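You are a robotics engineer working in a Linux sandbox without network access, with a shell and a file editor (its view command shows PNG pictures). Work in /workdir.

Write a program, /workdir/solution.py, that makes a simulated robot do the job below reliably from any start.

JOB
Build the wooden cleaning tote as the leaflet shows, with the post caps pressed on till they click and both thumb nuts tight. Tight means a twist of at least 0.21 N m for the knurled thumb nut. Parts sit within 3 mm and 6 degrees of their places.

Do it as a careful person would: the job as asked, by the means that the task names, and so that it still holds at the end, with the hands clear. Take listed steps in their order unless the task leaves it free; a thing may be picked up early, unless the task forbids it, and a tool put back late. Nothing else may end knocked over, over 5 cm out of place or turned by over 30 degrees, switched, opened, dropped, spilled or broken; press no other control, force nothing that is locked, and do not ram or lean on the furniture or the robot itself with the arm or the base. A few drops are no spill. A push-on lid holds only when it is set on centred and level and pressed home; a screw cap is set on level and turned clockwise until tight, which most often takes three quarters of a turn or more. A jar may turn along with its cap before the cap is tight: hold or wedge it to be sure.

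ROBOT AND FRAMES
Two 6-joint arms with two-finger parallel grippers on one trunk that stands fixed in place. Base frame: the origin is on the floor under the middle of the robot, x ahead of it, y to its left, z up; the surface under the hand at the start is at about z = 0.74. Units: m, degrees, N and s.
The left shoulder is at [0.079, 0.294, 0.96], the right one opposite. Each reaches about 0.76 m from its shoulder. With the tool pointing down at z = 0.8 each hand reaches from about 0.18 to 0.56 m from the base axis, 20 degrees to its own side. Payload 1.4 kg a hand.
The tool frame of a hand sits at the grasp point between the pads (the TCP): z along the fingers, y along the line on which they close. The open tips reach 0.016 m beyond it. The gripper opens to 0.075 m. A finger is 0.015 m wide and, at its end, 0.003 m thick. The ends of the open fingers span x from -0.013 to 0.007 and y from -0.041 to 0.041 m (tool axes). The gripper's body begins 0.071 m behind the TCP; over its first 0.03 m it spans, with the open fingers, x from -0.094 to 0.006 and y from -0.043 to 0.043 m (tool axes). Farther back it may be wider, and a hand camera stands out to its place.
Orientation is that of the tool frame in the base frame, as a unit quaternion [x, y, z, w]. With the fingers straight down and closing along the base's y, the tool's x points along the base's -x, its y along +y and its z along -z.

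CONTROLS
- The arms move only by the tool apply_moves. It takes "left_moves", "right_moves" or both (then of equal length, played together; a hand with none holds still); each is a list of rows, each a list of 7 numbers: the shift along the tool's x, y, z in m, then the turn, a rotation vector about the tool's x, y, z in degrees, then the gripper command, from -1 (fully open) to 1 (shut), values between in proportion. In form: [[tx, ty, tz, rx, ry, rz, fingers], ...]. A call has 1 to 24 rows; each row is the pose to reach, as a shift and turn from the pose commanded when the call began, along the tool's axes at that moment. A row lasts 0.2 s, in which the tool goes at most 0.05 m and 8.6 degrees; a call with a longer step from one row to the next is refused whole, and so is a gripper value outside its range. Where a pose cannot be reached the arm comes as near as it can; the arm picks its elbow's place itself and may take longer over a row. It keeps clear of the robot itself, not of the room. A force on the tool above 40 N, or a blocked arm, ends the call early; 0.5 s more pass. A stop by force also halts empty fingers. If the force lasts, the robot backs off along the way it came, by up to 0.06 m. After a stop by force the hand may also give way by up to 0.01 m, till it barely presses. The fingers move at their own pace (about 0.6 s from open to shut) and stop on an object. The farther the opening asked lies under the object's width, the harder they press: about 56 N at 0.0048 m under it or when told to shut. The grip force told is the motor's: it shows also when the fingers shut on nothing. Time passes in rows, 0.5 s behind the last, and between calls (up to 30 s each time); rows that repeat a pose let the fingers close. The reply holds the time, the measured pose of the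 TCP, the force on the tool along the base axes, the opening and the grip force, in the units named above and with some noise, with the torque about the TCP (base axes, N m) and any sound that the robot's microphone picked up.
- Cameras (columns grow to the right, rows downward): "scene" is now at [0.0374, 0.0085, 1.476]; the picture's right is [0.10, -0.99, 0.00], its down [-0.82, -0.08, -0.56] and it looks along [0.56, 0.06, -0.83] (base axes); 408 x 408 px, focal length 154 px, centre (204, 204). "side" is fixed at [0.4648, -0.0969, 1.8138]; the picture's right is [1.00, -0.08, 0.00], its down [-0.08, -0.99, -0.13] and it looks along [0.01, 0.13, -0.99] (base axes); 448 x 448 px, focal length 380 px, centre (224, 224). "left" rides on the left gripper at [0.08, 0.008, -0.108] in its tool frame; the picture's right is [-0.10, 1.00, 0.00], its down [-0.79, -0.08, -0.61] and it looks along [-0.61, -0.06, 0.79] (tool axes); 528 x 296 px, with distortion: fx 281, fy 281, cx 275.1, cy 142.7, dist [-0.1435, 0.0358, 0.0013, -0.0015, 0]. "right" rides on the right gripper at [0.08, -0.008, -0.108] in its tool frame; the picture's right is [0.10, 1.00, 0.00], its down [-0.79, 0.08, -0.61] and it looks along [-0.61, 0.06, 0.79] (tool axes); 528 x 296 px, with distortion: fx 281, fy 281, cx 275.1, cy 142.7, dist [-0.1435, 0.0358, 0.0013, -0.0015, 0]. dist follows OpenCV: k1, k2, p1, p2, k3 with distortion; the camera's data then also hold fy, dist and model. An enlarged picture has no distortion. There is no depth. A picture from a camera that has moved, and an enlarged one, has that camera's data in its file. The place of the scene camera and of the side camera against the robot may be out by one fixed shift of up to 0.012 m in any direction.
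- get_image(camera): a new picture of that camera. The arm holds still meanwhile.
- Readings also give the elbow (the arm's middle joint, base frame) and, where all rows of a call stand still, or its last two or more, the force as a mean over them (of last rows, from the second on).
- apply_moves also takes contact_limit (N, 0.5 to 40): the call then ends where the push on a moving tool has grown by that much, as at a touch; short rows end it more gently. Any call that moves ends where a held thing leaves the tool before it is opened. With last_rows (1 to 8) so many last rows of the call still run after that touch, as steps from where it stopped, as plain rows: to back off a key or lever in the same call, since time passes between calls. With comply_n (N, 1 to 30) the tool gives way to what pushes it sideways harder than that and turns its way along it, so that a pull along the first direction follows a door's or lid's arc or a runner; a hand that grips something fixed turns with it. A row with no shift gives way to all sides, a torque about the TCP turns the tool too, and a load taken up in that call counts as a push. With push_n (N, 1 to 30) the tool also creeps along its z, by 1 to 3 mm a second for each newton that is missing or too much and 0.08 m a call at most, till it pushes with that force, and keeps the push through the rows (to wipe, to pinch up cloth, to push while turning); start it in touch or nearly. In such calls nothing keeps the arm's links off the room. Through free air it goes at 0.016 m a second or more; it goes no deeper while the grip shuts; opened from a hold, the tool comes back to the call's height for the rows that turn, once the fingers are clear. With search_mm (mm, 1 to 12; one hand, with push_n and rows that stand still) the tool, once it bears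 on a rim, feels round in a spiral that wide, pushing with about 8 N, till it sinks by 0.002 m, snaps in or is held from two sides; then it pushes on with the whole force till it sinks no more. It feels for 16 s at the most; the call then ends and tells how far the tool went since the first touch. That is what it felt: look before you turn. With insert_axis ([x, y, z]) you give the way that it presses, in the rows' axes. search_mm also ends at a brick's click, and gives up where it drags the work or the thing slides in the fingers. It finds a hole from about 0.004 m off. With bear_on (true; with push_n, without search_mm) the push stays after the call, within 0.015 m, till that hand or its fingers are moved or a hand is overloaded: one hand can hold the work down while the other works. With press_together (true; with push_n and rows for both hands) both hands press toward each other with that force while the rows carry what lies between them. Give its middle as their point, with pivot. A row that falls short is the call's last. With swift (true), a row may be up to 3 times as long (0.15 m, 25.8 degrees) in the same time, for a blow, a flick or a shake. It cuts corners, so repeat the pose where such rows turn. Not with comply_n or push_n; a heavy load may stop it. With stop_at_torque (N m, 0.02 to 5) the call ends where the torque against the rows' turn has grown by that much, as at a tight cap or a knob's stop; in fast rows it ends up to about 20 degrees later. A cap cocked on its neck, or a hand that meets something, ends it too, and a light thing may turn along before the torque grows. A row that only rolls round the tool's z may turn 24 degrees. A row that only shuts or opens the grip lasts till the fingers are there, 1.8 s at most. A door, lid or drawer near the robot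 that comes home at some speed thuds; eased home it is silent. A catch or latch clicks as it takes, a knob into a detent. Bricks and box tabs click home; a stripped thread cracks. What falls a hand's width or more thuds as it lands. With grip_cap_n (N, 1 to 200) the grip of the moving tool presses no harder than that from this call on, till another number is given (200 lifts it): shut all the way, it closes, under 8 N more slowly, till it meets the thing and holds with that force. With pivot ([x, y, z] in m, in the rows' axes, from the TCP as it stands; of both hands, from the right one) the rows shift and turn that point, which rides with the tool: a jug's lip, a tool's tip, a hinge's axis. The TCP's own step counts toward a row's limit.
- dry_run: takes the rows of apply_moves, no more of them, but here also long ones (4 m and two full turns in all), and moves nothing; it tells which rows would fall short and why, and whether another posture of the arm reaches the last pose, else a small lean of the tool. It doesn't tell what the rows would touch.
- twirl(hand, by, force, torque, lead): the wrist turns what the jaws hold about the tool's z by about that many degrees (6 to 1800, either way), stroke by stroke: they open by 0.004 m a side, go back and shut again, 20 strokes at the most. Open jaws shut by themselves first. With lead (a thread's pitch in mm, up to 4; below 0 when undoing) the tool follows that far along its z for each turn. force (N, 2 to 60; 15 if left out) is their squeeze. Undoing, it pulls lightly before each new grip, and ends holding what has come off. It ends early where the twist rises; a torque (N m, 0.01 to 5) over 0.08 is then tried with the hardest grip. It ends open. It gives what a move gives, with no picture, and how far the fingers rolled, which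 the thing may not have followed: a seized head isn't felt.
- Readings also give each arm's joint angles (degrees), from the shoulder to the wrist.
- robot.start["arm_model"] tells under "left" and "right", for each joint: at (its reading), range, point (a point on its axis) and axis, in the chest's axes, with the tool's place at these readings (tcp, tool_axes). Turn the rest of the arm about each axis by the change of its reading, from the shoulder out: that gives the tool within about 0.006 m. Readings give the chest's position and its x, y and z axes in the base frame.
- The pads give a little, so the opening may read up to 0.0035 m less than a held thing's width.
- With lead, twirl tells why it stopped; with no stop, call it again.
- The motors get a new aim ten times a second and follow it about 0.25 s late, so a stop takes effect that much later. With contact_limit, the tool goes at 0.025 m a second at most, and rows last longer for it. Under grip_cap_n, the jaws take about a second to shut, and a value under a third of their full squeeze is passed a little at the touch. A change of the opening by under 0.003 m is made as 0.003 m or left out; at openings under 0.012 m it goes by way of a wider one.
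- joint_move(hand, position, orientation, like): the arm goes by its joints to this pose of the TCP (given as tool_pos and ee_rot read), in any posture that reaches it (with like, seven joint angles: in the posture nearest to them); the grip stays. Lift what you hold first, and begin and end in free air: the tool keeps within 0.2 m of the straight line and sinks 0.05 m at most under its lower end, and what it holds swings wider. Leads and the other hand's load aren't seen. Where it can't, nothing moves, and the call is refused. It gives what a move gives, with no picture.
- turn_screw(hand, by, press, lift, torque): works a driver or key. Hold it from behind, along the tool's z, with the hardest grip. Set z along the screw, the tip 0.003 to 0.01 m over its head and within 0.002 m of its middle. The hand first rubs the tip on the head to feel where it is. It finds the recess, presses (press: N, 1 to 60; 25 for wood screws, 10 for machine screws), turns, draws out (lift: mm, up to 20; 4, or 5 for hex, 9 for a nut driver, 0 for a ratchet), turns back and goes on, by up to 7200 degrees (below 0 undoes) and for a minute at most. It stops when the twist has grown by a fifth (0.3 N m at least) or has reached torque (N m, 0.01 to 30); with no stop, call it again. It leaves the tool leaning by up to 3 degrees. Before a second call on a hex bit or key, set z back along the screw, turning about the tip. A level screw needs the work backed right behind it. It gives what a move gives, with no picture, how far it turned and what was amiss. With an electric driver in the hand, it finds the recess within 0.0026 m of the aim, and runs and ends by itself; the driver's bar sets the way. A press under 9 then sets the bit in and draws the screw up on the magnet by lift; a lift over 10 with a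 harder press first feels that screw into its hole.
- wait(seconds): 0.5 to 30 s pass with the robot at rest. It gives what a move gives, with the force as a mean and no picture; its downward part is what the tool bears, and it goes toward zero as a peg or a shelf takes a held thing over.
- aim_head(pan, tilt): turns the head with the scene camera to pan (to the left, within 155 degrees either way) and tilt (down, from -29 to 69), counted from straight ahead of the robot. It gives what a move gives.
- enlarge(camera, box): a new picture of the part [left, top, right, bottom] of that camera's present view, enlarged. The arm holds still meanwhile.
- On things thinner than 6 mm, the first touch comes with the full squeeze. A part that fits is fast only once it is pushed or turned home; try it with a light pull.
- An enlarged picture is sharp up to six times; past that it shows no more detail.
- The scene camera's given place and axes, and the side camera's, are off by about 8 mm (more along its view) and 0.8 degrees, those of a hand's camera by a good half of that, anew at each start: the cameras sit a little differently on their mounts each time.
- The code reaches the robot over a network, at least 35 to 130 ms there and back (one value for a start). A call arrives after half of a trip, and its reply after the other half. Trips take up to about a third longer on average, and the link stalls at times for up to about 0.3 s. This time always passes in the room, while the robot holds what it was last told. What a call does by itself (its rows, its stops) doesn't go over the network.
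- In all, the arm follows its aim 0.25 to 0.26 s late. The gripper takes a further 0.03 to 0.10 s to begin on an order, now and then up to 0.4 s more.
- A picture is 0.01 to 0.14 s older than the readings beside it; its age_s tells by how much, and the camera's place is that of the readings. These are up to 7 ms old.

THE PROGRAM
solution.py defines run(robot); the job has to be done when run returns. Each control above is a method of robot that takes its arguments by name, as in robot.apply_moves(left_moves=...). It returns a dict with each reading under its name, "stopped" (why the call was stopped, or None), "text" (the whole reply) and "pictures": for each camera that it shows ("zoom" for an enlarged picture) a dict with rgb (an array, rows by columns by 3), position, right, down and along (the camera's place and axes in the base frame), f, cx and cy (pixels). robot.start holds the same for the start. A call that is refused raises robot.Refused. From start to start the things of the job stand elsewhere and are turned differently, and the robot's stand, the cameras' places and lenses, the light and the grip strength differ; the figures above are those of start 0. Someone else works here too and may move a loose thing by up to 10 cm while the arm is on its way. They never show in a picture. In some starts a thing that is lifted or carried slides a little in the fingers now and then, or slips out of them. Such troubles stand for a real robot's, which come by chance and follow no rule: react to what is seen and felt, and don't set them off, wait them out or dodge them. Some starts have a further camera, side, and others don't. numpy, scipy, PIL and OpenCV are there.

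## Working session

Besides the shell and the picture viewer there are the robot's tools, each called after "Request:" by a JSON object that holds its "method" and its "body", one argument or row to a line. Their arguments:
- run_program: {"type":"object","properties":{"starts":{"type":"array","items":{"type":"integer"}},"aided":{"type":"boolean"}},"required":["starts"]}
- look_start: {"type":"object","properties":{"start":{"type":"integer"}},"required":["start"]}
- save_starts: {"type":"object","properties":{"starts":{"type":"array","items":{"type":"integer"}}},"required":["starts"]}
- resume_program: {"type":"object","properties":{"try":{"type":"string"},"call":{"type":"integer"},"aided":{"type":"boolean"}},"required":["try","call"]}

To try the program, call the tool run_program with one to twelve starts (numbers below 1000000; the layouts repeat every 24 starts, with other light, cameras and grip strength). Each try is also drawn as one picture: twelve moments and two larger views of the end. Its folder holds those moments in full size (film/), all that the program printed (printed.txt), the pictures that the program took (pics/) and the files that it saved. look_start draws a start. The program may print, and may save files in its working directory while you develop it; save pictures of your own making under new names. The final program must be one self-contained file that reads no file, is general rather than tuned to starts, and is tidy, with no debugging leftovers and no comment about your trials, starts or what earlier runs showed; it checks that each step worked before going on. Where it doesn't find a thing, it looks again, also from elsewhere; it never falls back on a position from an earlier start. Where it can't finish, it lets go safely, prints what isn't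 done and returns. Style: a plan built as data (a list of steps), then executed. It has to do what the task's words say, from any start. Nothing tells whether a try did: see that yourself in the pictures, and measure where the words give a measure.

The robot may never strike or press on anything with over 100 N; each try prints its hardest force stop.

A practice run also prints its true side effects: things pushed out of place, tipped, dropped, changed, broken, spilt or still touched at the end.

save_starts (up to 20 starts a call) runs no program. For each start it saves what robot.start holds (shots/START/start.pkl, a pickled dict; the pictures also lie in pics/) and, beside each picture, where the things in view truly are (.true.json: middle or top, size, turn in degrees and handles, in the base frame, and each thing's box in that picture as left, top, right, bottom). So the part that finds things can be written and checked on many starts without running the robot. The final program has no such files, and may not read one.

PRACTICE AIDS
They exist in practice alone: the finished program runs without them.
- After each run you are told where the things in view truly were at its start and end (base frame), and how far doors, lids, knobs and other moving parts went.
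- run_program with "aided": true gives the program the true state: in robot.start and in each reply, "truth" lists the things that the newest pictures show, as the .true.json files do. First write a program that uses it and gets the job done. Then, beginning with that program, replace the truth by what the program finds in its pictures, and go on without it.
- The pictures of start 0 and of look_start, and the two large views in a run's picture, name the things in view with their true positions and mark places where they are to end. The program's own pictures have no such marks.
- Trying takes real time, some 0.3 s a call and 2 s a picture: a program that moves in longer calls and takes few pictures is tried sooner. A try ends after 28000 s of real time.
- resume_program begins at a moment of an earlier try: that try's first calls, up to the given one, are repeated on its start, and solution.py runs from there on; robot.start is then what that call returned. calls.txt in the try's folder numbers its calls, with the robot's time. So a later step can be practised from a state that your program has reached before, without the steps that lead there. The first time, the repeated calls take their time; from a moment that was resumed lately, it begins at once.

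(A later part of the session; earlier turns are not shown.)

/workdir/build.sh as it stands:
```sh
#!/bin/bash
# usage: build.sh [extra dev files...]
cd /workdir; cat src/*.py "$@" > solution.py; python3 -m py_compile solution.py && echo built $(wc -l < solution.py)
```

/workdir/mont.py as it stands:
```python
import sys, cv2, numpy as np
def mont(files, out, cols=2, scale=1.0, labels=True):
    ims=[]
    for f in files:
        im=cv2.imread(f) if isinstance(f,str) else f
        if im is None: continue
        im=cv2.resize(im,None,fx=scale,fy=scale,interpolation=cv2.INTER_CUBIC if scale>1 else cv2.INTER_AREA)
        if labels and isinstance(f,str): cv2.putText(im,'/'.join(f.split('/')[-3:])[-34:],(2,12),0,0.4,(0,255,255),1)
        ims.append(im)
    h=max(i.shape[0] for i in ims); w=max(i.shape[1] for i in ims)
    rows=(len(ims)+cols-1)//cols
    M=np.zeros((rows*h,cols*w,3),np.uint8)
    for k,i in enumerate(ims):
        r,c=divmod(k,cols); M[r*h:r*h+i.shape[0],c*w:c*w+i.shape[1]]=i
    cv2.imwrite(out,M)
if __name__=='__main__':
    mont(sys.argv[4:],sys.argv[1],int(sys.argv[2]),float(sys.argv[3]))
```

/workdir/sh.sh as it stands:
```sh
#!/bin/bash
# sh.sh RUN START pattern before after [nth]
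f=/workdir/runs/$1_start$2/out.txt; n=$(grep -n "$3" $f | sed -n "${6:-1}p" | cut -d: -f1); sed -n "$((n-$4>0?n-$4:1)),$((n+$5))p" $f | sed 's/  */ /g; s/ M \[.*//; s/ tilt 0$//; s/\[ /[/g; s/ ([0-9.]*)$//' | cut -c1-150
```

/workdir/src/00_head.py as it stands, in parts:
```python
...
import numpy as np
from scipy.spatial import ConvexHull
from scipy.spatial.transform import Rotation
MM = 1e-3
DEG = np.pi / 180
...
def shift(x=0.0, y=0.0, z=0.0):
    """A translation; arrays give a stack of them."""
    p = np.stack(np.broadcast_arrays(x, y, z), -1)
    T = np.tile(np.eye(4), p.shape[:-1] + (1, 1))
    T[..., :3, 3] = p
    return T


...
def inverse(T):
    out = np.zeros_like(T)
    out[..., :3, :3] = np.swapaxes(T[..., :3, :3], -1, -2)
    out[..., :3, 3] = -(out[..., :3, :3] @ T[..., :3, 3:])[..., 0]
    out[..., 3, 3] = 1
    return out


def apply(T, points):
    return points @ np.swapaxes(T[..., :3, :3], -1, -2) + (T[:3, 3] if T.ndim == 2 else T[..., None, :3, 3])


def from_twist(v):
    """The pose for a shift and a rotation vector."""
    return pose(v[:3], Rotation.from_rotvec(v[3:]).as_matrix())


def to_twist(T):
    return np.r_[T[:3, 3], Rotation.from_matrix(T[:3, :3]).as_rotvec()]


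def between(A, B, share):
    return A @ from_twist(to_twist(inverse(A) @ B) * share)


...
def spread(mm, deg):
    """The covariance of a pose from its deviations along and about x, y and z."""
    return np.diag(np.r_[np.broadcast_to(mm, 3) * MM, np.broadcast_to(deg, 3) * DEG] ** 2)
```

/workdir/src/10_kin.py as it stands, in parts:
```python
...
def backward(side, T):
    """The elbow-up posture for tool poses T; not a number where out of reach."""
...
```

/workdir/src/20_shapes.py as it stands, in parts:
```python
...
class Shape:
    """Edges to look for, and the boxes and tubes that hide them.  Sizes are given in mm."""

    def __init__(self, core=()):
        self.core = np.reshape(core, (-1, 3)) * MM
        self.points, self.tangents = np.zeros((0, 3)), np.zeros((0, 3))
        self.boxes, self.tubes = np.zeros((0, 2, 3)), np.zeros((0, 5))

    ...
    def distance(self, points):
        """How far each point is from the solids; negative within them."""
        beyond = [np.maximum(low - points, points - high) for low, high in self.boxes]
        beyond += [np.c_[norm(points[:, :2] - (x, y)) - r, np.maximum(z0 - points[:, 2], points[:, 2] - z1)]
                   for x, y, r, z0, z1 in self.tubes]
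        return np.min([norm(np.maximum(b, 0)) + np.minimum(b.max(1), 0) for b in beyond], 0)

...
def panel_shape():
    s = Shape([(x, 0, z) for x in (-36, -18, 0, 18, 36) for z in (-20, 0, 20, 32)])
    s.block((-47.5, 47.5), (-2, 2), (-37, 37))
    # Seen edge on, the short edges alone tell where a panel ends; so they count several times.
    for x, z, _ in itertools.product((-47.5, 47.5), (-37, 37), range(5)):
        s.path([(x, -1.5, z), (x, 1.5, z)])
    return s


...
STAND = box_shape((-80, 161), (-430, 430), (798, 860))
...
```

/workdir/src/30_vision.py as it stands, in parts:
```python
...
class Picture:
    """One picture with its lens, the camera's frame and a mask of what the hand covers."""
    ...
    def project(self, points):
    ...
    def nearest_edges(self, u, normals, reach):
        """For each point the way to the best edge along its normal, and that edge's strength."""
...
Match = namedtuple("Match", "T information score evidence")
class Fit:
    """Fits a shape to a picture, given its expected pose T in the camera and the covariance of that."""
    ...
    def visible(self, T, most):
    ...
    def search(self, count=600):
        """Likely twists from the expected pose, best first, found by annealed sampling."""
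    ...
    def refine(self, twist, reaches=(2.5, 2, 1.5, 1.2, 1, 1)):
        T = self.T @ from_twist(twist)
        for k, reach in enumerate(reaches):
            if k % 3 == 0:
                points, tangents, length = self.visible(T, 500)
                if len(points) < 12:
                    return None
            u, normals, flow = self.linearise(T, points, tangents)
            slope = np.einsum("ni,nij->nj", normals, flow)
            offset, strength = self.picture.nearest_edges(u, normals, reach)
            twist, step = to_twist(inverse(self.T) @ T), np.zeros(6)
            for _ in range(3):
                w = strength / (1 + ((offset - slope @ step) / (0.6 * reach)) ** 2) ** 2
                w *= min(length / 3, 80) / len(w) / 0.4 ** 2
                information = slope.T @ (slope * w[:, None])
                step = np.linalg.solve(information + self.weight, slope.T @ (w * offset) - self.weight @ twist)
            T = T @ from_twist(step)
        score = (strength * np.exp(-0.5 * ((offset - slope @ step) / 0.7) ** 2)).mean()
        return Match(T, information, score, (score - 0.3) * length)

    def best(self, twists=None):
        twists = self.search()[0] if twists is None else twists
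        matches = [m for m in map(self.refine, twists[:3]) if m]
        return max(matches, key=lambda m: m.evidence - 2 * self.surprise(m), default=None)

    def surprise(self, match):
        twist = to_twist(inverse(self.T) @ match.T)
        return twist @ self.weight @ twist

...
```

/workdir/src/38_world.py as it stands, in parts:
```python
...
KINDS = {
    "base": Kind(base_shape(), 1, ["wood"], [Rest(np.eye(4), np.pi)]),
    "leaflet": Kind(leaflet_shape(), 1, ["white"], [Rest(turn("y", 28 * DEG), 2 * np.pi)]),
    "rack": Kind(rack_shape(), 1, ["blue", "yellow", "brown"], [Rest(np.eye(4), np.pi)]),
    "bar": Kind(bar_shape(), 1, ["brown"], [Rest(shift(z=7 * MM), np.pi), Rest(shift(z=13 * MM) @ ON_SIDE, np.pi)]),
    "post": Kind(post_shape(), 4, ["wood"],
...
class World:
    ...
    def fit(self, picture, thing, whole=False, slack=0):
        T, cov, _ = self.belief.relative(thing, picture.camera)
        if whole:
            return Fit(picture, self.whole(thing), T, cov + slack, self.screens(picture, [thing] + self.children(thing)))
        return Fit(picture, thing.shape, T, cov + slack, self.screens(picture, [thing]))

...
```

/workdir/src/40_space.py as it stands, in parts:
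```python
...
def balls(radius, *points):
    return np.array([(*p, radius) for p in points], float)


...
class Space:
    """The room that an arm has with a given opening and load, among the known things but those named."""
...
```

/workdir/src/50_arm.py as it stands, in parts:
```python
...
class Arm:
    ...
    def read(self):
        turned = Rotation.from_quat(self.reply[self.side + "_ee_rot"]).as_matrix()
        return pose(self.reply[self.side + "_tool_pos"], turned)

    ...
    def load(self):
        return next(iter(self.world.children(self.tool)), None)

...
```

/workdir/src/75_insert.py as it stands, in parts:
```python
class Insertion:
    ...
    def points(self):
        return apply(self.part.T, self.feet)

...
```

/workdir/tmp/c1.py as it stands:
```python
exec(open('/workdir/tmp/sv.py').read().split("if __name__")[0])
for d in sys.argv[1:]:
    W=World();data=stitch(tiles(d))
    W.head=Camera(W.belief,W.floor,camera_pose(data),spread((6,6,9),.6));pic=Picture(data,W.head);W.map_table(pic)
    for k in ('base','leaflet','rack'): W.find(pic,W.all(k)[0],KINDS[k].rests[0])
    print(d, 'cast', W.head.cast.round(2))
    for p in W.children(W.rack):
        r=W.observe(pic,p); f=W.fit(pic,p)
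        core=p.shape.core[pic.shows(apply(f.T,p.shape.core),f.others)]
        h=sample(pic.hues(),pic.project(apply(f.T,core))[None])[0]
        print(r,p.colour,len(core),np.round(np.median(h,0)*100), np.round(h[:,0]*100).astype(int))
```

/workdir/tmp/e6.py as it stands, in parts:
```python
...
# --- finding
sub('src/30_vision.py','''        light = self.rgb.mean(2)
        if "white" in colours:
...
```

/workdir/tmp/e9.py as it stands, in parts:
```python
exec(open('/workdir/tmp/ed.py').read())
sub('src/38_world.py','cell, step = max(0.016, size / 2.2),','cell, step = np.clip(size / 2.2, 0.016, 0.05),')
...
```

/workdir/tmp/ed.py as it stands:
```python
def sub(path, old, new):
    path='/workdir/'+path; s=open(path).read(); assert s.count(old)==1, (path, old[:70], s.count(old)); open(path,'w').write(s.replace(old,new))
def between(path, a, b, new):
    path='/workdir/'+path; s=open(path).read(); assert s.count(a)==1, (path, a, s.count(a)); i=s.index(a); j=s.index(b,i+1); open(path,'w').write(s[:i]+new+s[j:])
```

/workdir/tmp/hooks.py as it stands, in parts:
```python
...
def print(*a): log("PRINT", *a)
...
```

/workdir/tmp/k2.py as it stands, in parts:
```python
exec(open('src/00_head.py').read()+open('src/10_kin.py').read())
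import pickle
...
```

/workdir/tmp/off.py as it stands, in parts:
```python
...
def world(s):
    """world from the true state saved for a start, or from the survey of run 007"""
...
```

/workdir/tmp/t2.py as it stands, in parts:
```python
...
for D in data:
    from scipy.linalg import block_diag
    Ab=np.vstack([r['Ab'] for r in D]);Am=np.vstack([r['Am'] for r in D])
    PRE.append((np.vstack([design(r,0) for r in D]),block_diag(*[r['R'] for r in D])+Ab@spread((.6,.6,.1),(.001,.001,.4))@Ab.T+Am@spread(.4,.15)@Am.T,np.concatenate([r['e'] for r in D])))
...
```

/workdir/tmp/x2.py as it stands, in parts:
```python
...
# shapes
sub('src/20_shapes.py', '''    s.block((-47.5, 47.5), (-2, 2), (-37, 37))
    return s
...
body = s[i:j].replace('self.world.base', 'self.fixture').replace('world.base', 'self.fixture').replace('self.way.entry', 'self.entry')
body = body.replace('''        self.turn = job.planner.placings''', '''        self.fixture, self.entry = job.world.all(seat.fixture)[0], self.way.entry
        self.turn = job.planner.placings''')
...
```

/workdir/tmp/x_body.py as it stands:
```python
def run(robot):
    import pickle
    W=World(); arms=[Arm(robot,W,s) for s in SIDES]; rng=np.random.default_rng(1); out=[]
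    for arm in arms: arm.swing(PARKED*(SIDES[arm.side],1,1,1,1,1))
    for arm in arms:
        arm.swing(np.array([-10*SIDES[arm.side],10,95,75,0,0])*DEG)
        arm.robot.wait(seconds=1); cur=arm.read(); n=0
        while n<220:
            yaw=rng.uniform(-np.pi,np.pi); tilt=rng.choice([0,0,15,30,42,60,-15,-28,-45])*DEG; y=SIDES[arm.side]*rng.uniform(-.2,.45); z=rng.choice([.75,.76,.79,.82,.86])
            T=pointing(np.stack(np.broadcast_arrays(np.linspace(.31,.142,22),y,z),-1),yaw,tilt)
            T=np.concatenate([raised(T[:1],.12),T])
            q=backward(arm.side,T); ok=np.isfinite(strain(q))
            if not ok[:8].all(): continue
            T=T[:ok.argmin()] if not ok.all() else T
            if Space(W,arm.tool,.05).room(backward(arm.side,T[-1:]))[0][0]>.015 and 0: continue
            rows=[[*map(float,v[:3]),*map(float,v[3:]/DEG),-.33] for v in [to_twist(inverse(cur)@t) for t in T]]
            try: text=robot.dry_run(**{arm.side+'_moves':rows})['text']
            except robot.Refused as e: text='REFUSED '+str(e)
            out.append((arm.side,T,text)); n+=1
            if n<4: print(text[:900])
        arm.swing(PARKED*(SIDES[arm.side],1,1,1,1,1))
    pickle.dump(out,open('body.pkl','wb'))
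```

```bash
cd /workdir && cat > tmp/b4.py <<'E'
exec(open('/workdir/tmp/off.py').read())
import re
rows=pickle.load(open('/workdir/tmp/b1.pkl','rb'))
G=np.vstack([balls(21,(-6,40,-19),(-6,-40,-19)),balls(19,(-4,50,-58),(-4,-50,-58)),balls(23,(-79,47,-63),(-79,-47,-63)),balls(38,(-44,0,-154)),balls(20,(85,0,-120)),balls(14,(0,40,10),(0,-40,10))])*MM
e=[]
for r in rows:
    if r[0]:
        d=STAND.distance(apply(r[6],G[:,:3]))-G[:,3]; e.append(d.min()*1e3)
        if d.min()>.007: print(r[5],d.argmin(),round(d.min()*1e3),(r[6][:3,3]*1e3).round(),(r[4]/DEG).round())
print(np.percentile(e,[0,5,25,50,75,90,95]))
D=pickle.load(open('/workdir/runs/019_start0/body.pkl','rb'))
for side,T,text in D:
    m=re.search(r"row (\d+): ([^;]*); short by ([\d.]+)",text)
    if m and int(m.group(1))<3:
        k=int(m.group(1))-1; d=STAND.distance(apply(T[k],G[:,:3]))-G[:,3]
        if d.min()>.005: print('early',k,m.group(3),round(d.min()*1e3),(backward(side,T[k])/DEG).round())
E
OMP_NUM_THREADS=1 python3 tmp/b4.py; grep -h "body" runs/018_start11/out.txt | cut -c1-250 | sed 's/.*arm can//' | head -8
```

```text
left 0 13 [187. 289. 790.] [ -1.  14. 144.  37.   1.  -5.]
left 7 12 [226. 272. 860.] [-35. -38. 162.  36. -38. -59.]
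left 1 52 [237. 218. 860.] [-25. -15. 145.  36.  -4. -15.]
left 1 7 [218.  73. 790.] [-39.  17. 138.  21.  42.  84.]
right 7 12 [ 221. -136.  860.] [ 49. -32. 163.   8.   7.   8.]
right 7 9 [ 259. -235.  750.] [ 31.  15. 152.  13.  30.  89.]
right 0 20 [ 226. -175.  860.] [ 36. -28. 156.  22.  -2.  -3.]
right 7 12 [289.  45. 760.] [ 62.  50.  85.  54.  29. 109.]
right 7 10 [ 272. -179.  760.] [ 30.  17. 143.  17.  14.  74.]
right 7 8 [ 290. -362.  760.] [ -9.   9. 160. -15.  15.  28.]
right 9 50 [ 226. -299.  860.] [  0.  -7. 139.  47.   0.   1.]
right 9 46 [ 225. -316.  860.] [ -6.  -7. 139.  47.  -0.  -0.]
right 7 7 [ 281. -357.  750.] [-14.  15. 150.   1.   5.  20.]
right 7 9 [300.  85. 760.] [ 64.  56.  74.  55.  30. 100.]
[-14.9  -7.5  -3.3  -1.3   0.5   3.1   6.2]
early 1 0.12 12 [ 70.  49. 113. -34.  36.  25.]
early 1 0.121 15 [ 43.  26. 163. -38.  55.  56.]
[ 802 1215] REPLY apply_moves stopped in row 13 (left hand): the arm was blocked (arm near the robot's body); the commanded pose is now the measured one ["stopped in row 13 (left hand): the arm was blocked (arm near the robot's body); the commanded p
[ 802 1215] PRINT put in the post cap 1: the arm was stopped in row 13 (left hand): the arm was blocked (arm near the robot's body); the commanded pose is now the measured one
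: row 12 (row 12: the arm would meet the robot's body; short by 0.008 m and 1.0 degrees)"]
: row 17 (row 17: the arm would meet the robot's body; short by 0.009 m and 1.0 degrees)"]
: row 18 (row 18: the arm would meet the robot's body; short by 0.008 m and 1.0 degrees)"]
: row 19 (row 19: the arm would meet the robot's body; short by 0.007 m and 1.0 degrees)"]
: row 17 (row 17: the arm would meet the robot's body; short by 0.009 m and 1.0 degrees)"]
: row 12 (row 12: the arm would meet the robot's body; short by 0.004 m and 1.0 degrees)"]
```

View /workdir/start0/pics/000_side.png

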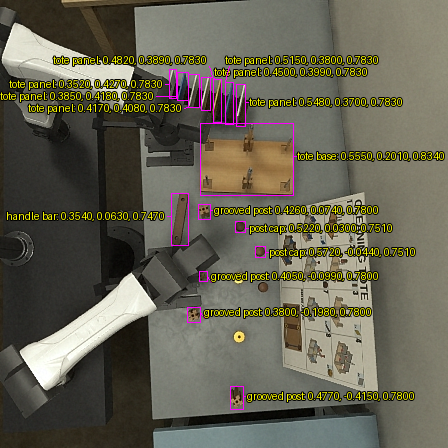

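```bash
cd /workdir && sed -i 's/        arm.robot.wait(seconds=1); cur/        arm.grip(.024); arm.robot.wait(seconds=1); cur/; s/-.33\] for v/.36] for v/; s/while n<220/while n<120/; s/if n<4: print(text\[:900\])/pass/; s/rng.uniform(-.2,.45)/rng.uniform(-.3,.5)/' tmp/x_body.py && ./build.sh tmp/x_body.py
```

```text
built 2251
```

Request:
{"method": "run_program", "body": {
  "starts": [0]
}}

```text
start 0: the program ran to its end; ended at 70 s after 250 calls; force stops 0; side effects: none; picture: runs/021_start0/film.png
truly, at the start (base frame, m): tote base middle [0.555, 0.201, 0.834], turned 174.0 degrees; grooved post middle [0.477, -0.415, 0.78], turned -153.0 degrees; grooved post middle [0.426, 0.074, 0.78], turned 12.0 degrees; grooved post middle [0.38, -0.198, 0.78], turned 14.0 degrees; grooved post middle [0.405, -0.099, 0.78], turned -70.0 degrees; tote panel middle [0.352, 0.427, 0.783], turned -106.0 degrees; tote panel middle [0.417, 0.408, 0.783], turned -106.0 degrees; tote panel middle [0.45, 0.399, 0.783], turned -106.0 degrees; tote panel middle [0.548, 0.37, 0.783], turned -106.0 degrees; tote panel middle [0.385, 0.418, 0.783], turned -106.0 degrees; tote panel middle [0.515, 0.38, 0.783], turned -106.0 degrees; tote panel middle [0.482, 0.389, 0.783], turned -106.0 degrees; handle bar middle [0.354, 0.063, 0.747], turned -12.0 degrees; post cap middle [0.572, -0.044, 0.751], turned -98.0 degrees; post cap middle [0.323, -0.157, 0.751], turned 132.0 degrees; post cap middle [0.522, 0.03, 0.751], turned -33.0 degrees
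truly, at the end (base frame, m): tote base middle [0.555, 0.201, 0.834], turned 174.0 degrees; grooved post middle [0.477, -0.415, 0.78], turned -153.0 degrees; grooved post middle [0.426, 0.074, 0.78], turned 12.0 degrees; grooved post middle [0.38, -0.198, 0.78], turned 14.0 degrees; grooved post middle [0.405, -0.099, 0.78], turned -70.0 degrees; tote panel middle [0.352, 0.427, 0.783], turned -106.0 degrees; tote panel middle [0.417, 0.408, 0.783], turned -106.0 degrees; tote panel middle [0.45, 0.399, 0.783], turned -106.0 degrees; tote panel middle [0.548, 0.37, 0.783], turned -106.0 degrees; tote panel middle [0.385, 0.418, 0.783], turned -106.0 degrees; tote panel middle [0.515, 0.38, 0.783], turned -106.0 degrees; tote panel middle [0.482, 0.389, 0.783], turned -106.0 degrees; handle bar middle [0.354, 0.063, 0.747], turned -12.0 degrees; post cap middle [0.572, -0.044, 0.751], turned -98.0 degrees; post cap middle [0.323, -0.157, 0.751], turned 132.0 degrees; post cap middle [0.522, 0.03, 0.751], turned -33.0 degrees
```

```bash
cd /workdir && cat > tmp/b5.py <<'E'
exec(open('/workdir/tmp/off.py').read())
import re
W,arms,P=world(0)
def load(run):
    out=[]
    for side,T,text in pickle.load(open(f'/workdir/runs/{run}_start0/body.pkl','rb')):
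        m=re.search(r"row (\d+): ([^;]*); short by ([\d.]+)",text)
        if m and 'body' in m.group(2) and int(m.group(1))>2: out.append((side,shift(float(m.group(3)))@T[int(m.group(1))-1]))
    return out
for run,gap in (('019',.075),('021',.024),('021',.075)):
    e=[];parts=[]
    for side,T in load(run):
        sp=Space(W,arms[side=='right'].tool,gap); b=sp.parts[0][1]
        d=STAND.distance(apply(T,b[:,:3]))-b[:,3]; e.append(d.min()*1e3); parts.append(0 if d.argmin()<46 else 1 if d.argmin()<58 else 2 if d.argmin()<60 else 3)
        if run=='021' and gap<.03 and d.min()>.022: print(side,d.argmin(),round(d.min()*1e3),(T[:3,3]*1e3).round(),(backward(side,T)/DEG).round())
    e=np.array(e);parts=np.array(parts)
    for k in range(4):
        if (parts==k).any(): print(run,gap,k,(parts==k).sum(),np.percentile(e[parts==k],[0,5,25,50,75,90,95,100]))
E
OMP_NUM_THREADS=1 python3 tmp/b5.py
```

```text
019 0.075 0 317 [-11.1  -3.3   1.8   4.    6.4   8.8  11.7  59.2]
019 0.075 1 3 [-2.8 -2.8 -2.7 -2.6  1.   3.2  3.9  4.7]
019 0.075 2 17 [-17.  -14.7 -12.5  -9.4  -3.9  -0.9  -0.6   0.3]
019 0.075 3 54 [-11.8  -9.5  -4.8  -2.   -0.1   1.7   2.5   8.6]
left 35 61 [235. 214. 860.] [-26. -16. 145.  36.  -4. -16.]
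right 12 30 [ 213. -161.  860.] [ 43. -29. 156.  22.   2.   3.]
021 0.024 0 95 [-5.9 -3.1  1.7  3.7  5.6  8.3 13.4 61.3]
021 0.024 1 59 [-7.4 -4.7 -0.7  2.5  5.   8.  10.1 16.4]
021 0.024 2 11 [-15.2 -13.4 -10.2  -8.9  -7.3  -4.9  -4.1  -3.2]
021 0.024 3 34 [-10.1  -6.9  -4.   -2.   -0.2   1.2   5.    8.6]
021 0.075 0 164 [-20.2 -18.2 -15.5 -12.5  -7.   -2.5   0.7  57.4]
021 0.075 1 2 [-7.4 -7.2 -6.3 -5.1 -4.  -3.3 -3.1 -2.8]
021 0.075 2 10 [-15.2 -13.5 -10.5  -9.1  -8.1  -6.3  -4.8  -3.2]
021 0.075 3 23 [-10.1  -7.   -4.6  -2.1   0.7   2.7   8.    8.6]
```

```bash
cd /workdir && python3 - <<'E'
exec(open('/workdir/tmp/ed.py').read())
sub('src/20_shapes.py','''    def __init__(self, core=()):
        self.core = np.reshape(core, (-1, 3)) * MM
''','''    def __init__(self, core=(), swell=0.0):
        """Core holds points that show the colour; swell is how much thicker along y the shape may seem."""
        self.core, self.swell = np.reshape(core, (-1, 3)) * MM, swell * MM
''')
sub('src/20_shapes.py','''    s = Shape([(x, 0, z) for x in (-36, -18, 0, 18, 36) for z in (-20, 0, 20, 32)])
''','''    s = Shape([(x, 0, 36) for x in range(-44, 45, 8)] + [(x, 0, z) for x in (-30, 0, 30) for z in (-20, 10)], 0.5)
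''')
between('src/30_vision.py','''            slope = np.einsum("ni,nij->nj", normals, flow)''','''    def best(''','''            slope = np.einsum("ni,nij->nj", normals, flow)
            slope = np.c_[slope, slope[:, 1] * np.sign(points[:, 1]) * self.shape.swell]
            offset, strength = self.picture.nearest_edges(u, normals, reach)
            twist, step = np.r_[to_twist(inverse(self.T) @ T), 0], np.zeros(7)
            for _ in range(3):
                w = strength / (1 + ((offset - slope @ step) / (0.6 * reach)) ** 2) ** 2
                w *= min(length / 3, 80) / len(w) / 0.4 ** 2
                H = slope.T @ (slope * w[:, None])
                step = np.linalg.solve(H + weight, slope.T @ (w * offset) - weight @ twist)
            T = T @ from_twist(step[:6])
        score = (strength * np.exp(-0.5 * ((offset - slope @ step) / 0.7) ** 2)).mean()
        return Match(T, H[:6, :6] - np.outer(H[6, :6], H[6, :6]) / (H[6, 6] + 1), score, (score - 0.3) * length)

''')
sub('src/30_vision.py','''        T = self.T @ from_twist(twist)
        for k, reach''','''        """Draws the edges onto those of the picture; the seventh unknown is the shape's swell."""
        T, weight = self.T @ from_twist(twist), block_diag(self.weight, 1)
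        for k, reach''')
sub('src/00_head.py','from scipy.spatial import ConvexHull','from scipy.linalg import block_diag\nfrom scipy.spatial import ConvexHull')
E
cat > tmp/p2.py <<'E'
exec(open('/workdir/tmp/off.py').read())
import re
class Cam: pass
res={}
for f in sorted(glob.glob('/workdir/runs/018_start*/out.txt')):
    L=open(f).read().split('\n')
    for i,l in enumerate(L):
        if re.search(r'grip 3\.\d',l) and 'panel True' in L[i+1]:
            n=int(re.search(r'#(\d+)',L[i+1]).group(1)); k=pickle.load(open(f[:-7]+'k%04d.pkl'%n,'rb'))
            cam=Cam(); cam.cast=k['cast']
            pic=Picture(dict(rgb=k['rgb'],f=k['f'],cx=k['c'][0],cy=k['c'][1],dist=k['dist']),cam); pic.covered=k['covered']
            oth=[(KINDS[a].shape,T) for a,T in k['others']]; T=k['prior'][0]; sh=KINDS['panel'].shape
            for name,sw,cov in (('old',0,spread((1.5,.4,1.5),(.8,2,.8))),('swell',.5,spread((1.5,.4,1.5),(.8,2,.8))),('tight',0,spread((1.2,.4,.7),(.8,.5,.8))),('both',.5,spread((1.2,.4,.7),(.8,.5,.8)))):
                sh.swell=sw*MM; fit=Fit(pic,sh,T,cov,oth); m=fit.best()
                res.setdefault(name,[]).append(np.r_[to_twist(inverse(T)@m.T)/([MM]*3+[DEG]*3),m.score,fit.surprise(m)])
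np.set_printoptions(precision=2)
for k,v in res.items():
    v=np.array(v); print(k,len(v),'mean',v.mean(0),'sd',v.std(0),'max',np.abs(v).max(0))
E
OMP_NUM_THREADS=1 python3 tmp/p2.py; OMP_NUM_THREADS=1 python3 tmp/c1.py runs/018_start{9,1,3,10} | cut -c1-30
```

```text
old 95 mean [-0.39  0.03  1.38 -0.15 -1.02  0.08  0.81  3.76] sd [1.29 0.25 1.25 0.39 1.22 0.26 0.08 2.96] max [ 3.02  1.18  4.17  2.39  4.76  0.87  0.94 19.76]
swell 95 mean [ 0.19 -0.07  0.18 -0.15 -0.77  0.01  0.84  1.94] sd [1.34 0.21 0.39 0.37 1.06 0.2  0.06 3.05] max [ 3.4   1.4   1.32  2.55  4.02  0.82  0.94 24.08]
tight 95 mean [ 0.07  0.02  0.32 -0.11 -0.39  0.15  0.79  4.41] sd [1.44 0.27 0.44 0.35 0.49 0.27 0.08 4.32] max [ 3.94  1.35  1.54  2.21  2.29  1.25  0.93 23.4 ]
both 95 mean [ 0.23 -0.05 -0.02 -0.1  -0.28  0.04  0.84  3.47] sd [1.52 0.21 0.25 0.35 0.44 0.24 0.06 4.04] max [ 4.38  1.37  0.84  2.48  1.65  0.99  0.94 23.87]
runs/018_start9 cast [0. 0.]
True white 18 [ 6. -0.] [ 6  6
True blue 18 [-83.   0.] [-84 
True yellow 18 [92. 30.] [ 95 
True white 18 [ 6. -1.] [ 6  6
True white 18 [ 6. -1.] [ 6  7
True blue 18 [-77.  -1.] [-85 
True white 18 [8. 0.] [ 7  8  
runs/018_start1 cast [-0.1  0.
True white 15 [ 8. -0.] [7 7 8
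True blue 15 [-82.   1.] [-83 
True yellow 15 [91. 29.] [ 91 
True white 15 [ 9. -0.] [9 8 9
True white 15 [ 8. -1.] [8 8 8
True blue 16 [-78.   0.] [-82 
True white 18 [ 8. -1.] [ 8  8
runs/018_start3 cast [-0.  0.]
True white 18 [ 7. -0.] [ 6  7
True blue 18 [-76.   0.] [-76 
True white 18 [ 7. -1.] [ 7  7
True white 18 [ 7. -1.] [ 7  7
True yellow 16 [89. 29.] [ 83 
True blue 16 [-80.   1.] [-77 
True white 15 [ 6. -1.] [7 7 6
runs/018_start10 cast [-0.1  0
True white 16 [ 8. -1.] [ 8  8
True blue 18 [-79.   1.] [-80 
True yellow 18 [91. 28.] [ 93 
True white 18 [ 8. -1.] [ 8  8
True white 18 [ 8. -1.] [ 8  8
True blue 18 [-76.   0.] [-81 
True white 18 [ 8. -0.] [ 8  9
```

```bash
cd /workdir && cat > tmp/p3.py <<'E'
exec(open('/workdir/tmp/off.py').read())
import re
from mont import mont
class Cam: pass
res=[]
for f in sorted(glob.glob('/workdir/runs/018_start*/out.txt')):
    L=open(f).read().split('\n')
    for i,l in enumerate(L):
        if re.search(r'grip 3\.\d',l) and 'panel True' in L[i+1]:
            n=int(re.search(r'#(\d+)',L[i+1]).group(1)); k=pickle.load(open(f[:-7]+'k%04d.pkl'%n,'rb'))
            cam=Cam(); cam.cast=k['cast']
            pic=Picture(dict(rgb=k['rgb'],f=k['f'],cx=k['c'][0],cy=k['c'][1],dist=k['dist']),cam); pic.covered=k['covered']
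            oth=[(KINDS[a].shape,T) for a,T in k['others']]; T=k['prior'][0]; sh=KINDS['panel'].shape
            fit=Fit(pic,sh,T,spread((1.2,.4,.7),(.8,.5,.8)),oth); m=fit.best()
            d=to_twist(inverse(T)@m.T)/([MM]*3+[DEG]*3); eye=inverse(T)[:3,3]
            res.append((f.split('/')[-2][4:],n,d,eye,pic,T,m.T,k['rgb']))
for s in sorted(set(r[0] for r in res)):
    print(s,' '.join('%.1f/%.1f(%d)'%(r[2][0]*np.sign(r[3][0]),r[2][4]*np.sign(r[3][0]),abs(r[3][0])*1e3) for r in res if r[0]==s))
ims=[]
for r in sorted(res,key=lambda r:-abs(r[2][0]))[:10]:
    pic=r[4]; K=3; im=cv2.resize(np.ascontiguousarray((255*(r[7][:,:,::-1]/255.)**.7).astype(np.uint8)),None,fx=K,fy=K,interpolation=cv2.INTER_CUBIC)
    c=np.array([(x,y,z) for x in (47.5*np.sign(r[3][0]),) for z in (-37,37) for y in (-2,2)])*MM
    for T,col in ((r[5],(0,0,255)),(r[6],(0,255,0))):
        for u in (pic.project(apply(T,c))+.5)*K: cv2.circle(im,tuple(u.astype(int)),2,col,-1)
    x=int(u[0]); ims.append(im[:600,max(0,x-80):max(0,x-80)+160]); print(r[0],r[1],r[2])
cv2.imwrite('tmp/m.png',np.hstack(ims))
E
OMP_NUM_THREADS=1 python3 tmp/p3.py
```

```text
start0 0.0/0.1(89) 1.0/0.4(52) 0.2/-0.4(52) 1.3/0.1(89) 1.2/0.1(89) -0.2/0.6(89)
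start1 -3.4/0.6(89) 0.1/0.3(125) -2.1/0.5(125) -3.4/1.3(124) 0.3/0.0(125) -1.7/0.4(89) -0.7/0.1(90) -0.2/0.2(90) 0.9/-0.4(51) -1.9/0.5(124) -0.9/0.2(90)
start10 -0.8/1.0(96) 1.3/0.4(97) 0.3/0.4(97) 1.3/0.3(97) 0.9/0.2(97) -1.0/1.1(130) 0.7/0.4(96) 0.1/0.1(130)
start11 1.1/0.1(90) -0.0/0.7(89) 0.6/-0.9(53) 0.4/0.3(89) 0.2/0.4(90) 0.6/0.2(90) -0.3/1.0(121) -3.0/0.3(122) -1.9/1.3(121) -2.1/1.0(122) -0.4/-0.2(90) -1.0/0.8(122)
start2 0.3/0.3(131) -0.4/-0.2(150)
start3 -0.5/0.2(94) -0.9/0.8(128) -2.1/0.2(128) 0.1/1.0(128) -3.8/0.2(128) -2.7/0.7(128) -3.9/0.1(127) -1.0/1.4(128) -4.4/0.3(128) -3.0/0.3(128) -2.3/1.3(92) -0.7/0.2(94) -1.3/0.3(93) 0.0/-0.1(93) -0.4/0.2(93) 0.8/0.4(94) 0.1/0.1(93) -2.0/-0.1(154) 0.6/0.1(93)
start4 0.0/0.0(88) -1.8/0.1(121) -2.7/0.4(120) -3.9/0.3(120) -1.5/0.1(87) -0.3/0.4(89) -1.5/0.4(87) 1.5/0.0(88) -1.5/-0.0(121) -2.1/0.2(88)
start5 0.6/0.8(89) 2.0/0.1(89) 1.5/0.7(89) 0.8/0.4(89) 1.2/0.1(89) 1.4/0.1(90) 2.7/-0.0(90)
start6 1.0/0.3(91) 2.5/0.2(91) 1.7/0.4(92) 1.6/0.2(91) 1.3/0.2(91) 0.7/0.3(91) 1.2/0.2(91)
start7 1.4/-0.1(97) 0.4/-0.2(57) -0.6/-1.4(55) 0.8/0.2(98) 0.3/0.2(98) -0.4/-0.4(98) 0.7/0.1(97)
start9 0.5/0.8(86) 0.2/0.9(85) 1.0/0.4(85) 0.4/0.2(86) 1.0/0.7(86) 1.7/0.4(47)
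start3 228 [ 4.4 -0.2  0.8  0.  -0.3 -0.1]
start4 183 [ 3.9 -0.   0.6 -0.  -0.3  0.1]
start3 198 [ 3.9 -0.1  0.8  0.  -0.1 -0.1]
start3 171 [ 3.8 -0.1  0.7 -0.1 -0.2 -0.1]
start1 140 [ 3.4 -0.1  0.2 -0.2 -0.6 -0.2]
start1 182 [ 3.4 -0.1 -0.1 -0.1 -1.3 -0. ]
start3 242 [ 3.  -0.1  0.5 -0.2 -0.3  0. ]
start11 230 [ 3.   0.1  0.4 -0.3 -0.3  0.3]
start4 168 [ 2.7  0.   0.3 -0.1 -0.4  0.1]
start5 182 [-2.7 -0.1 -0.2  0.1  0.  -0. ]
```

View /workdir/tmp/m.png

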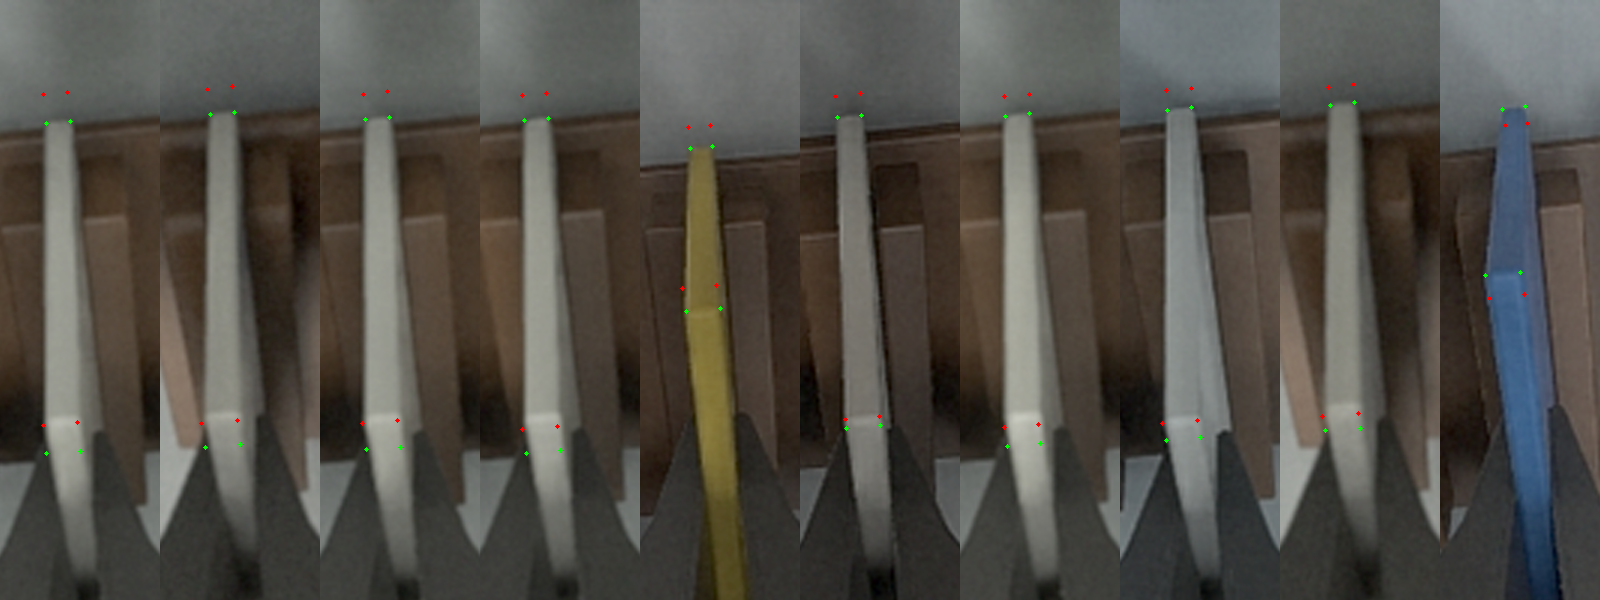

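```bash
cd /workdir && cat > tmp/p4.py <<'E'
exec(open('/workdir/tmp/off.py').read())
from mont import mont
ims=[]
for s,n in ((3,171),(1,140),(4,183),(5,182)):
    k=pickle.load(open(f'/workdir/runs/018_start{s}/k%04d.pkl'%n,'rb'))
    pic=Picture(dict(rgb=k['rgb'],f=k['f'],cx=k['c'][0],cy=k['c'][1],dist=k['dist']),None); K=2.5
    im=cv2.resize(np.ascontiguousarray((255*(k['rgb'][:,:,::-1]/255.)**.7).astype(np.uint8)),None,fx=K,fy=K,interpolation=cv2.INTER_CUBIC)
    oth=[(KINDS[a].shape,T) for a,T in k['others'] if a in('rack','panel')]+[(KINDS['panel'].shape,k['prior'][0])]
    for sh,T in oth:
        f=Fit(pic,sh,T,spread(1,1),[o for o in oth if o[1] is not T])
        for u in (pic.project(apply(T,f.visible(T,300)[0]))+.5)*K: cv2.circle(im,tuple(u.astype(int)),1,(0,255,0) if T is not k['prior'][0] else (0,0,255),-1)
    ims.append(im[:500,250:1050])
mont(ims,'tmp/m.png',2,1)
E
OMP_NUM_THREADS=1 python3 tmp/p4.py; ./sh.sh 018 3 "see#171" 8 1
```

```text
[449 678] route room 24 mid 24 24 via [-4 21 105 52 -12 -80 -4 21 106 52 -13 -80]
[450 680] swing l p[406. 269. 865.] q[-5. 21. 105. 54. -16. -79.]
[451 680] see#168 rack True s0.63 e1673 su1 tier0/3 None d [0.7 0.4 0.2 0. 0. -0.2] 
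[451 680] see#169 bar True s0.84 e157 su0 tier0/1 brown d [0. 0.2 0.1 0.1 -0. -0. ] err [9.5 -6.7 -1.6]
[452 680] see#170 panel True s0.81 e382 su1 tier0/1 white d [-0.1 0.2 -0.2 0.1 -0. 0. ] err [6.5 -12.9 3. ]
[453 682] settle True [-1.4 -0.6 1.9]
[455 685] settle True [0.5 0.7 0.9]
[456 686] grip 3.6
[457 686] see#171 panel True s0.84 e206 su7 tier0/2 white d [1.7 -0.1 2.6 -0.4 -4.5 -0.3] err [7.6 -11.7 5.6]
[459 689] see#172 panel True s0.71 e198 su6 tier0/2 white d [-0.3 0.7 0.4 0.1 0. 0.6] err [5.7 -12. 5.2] tilt 1
```

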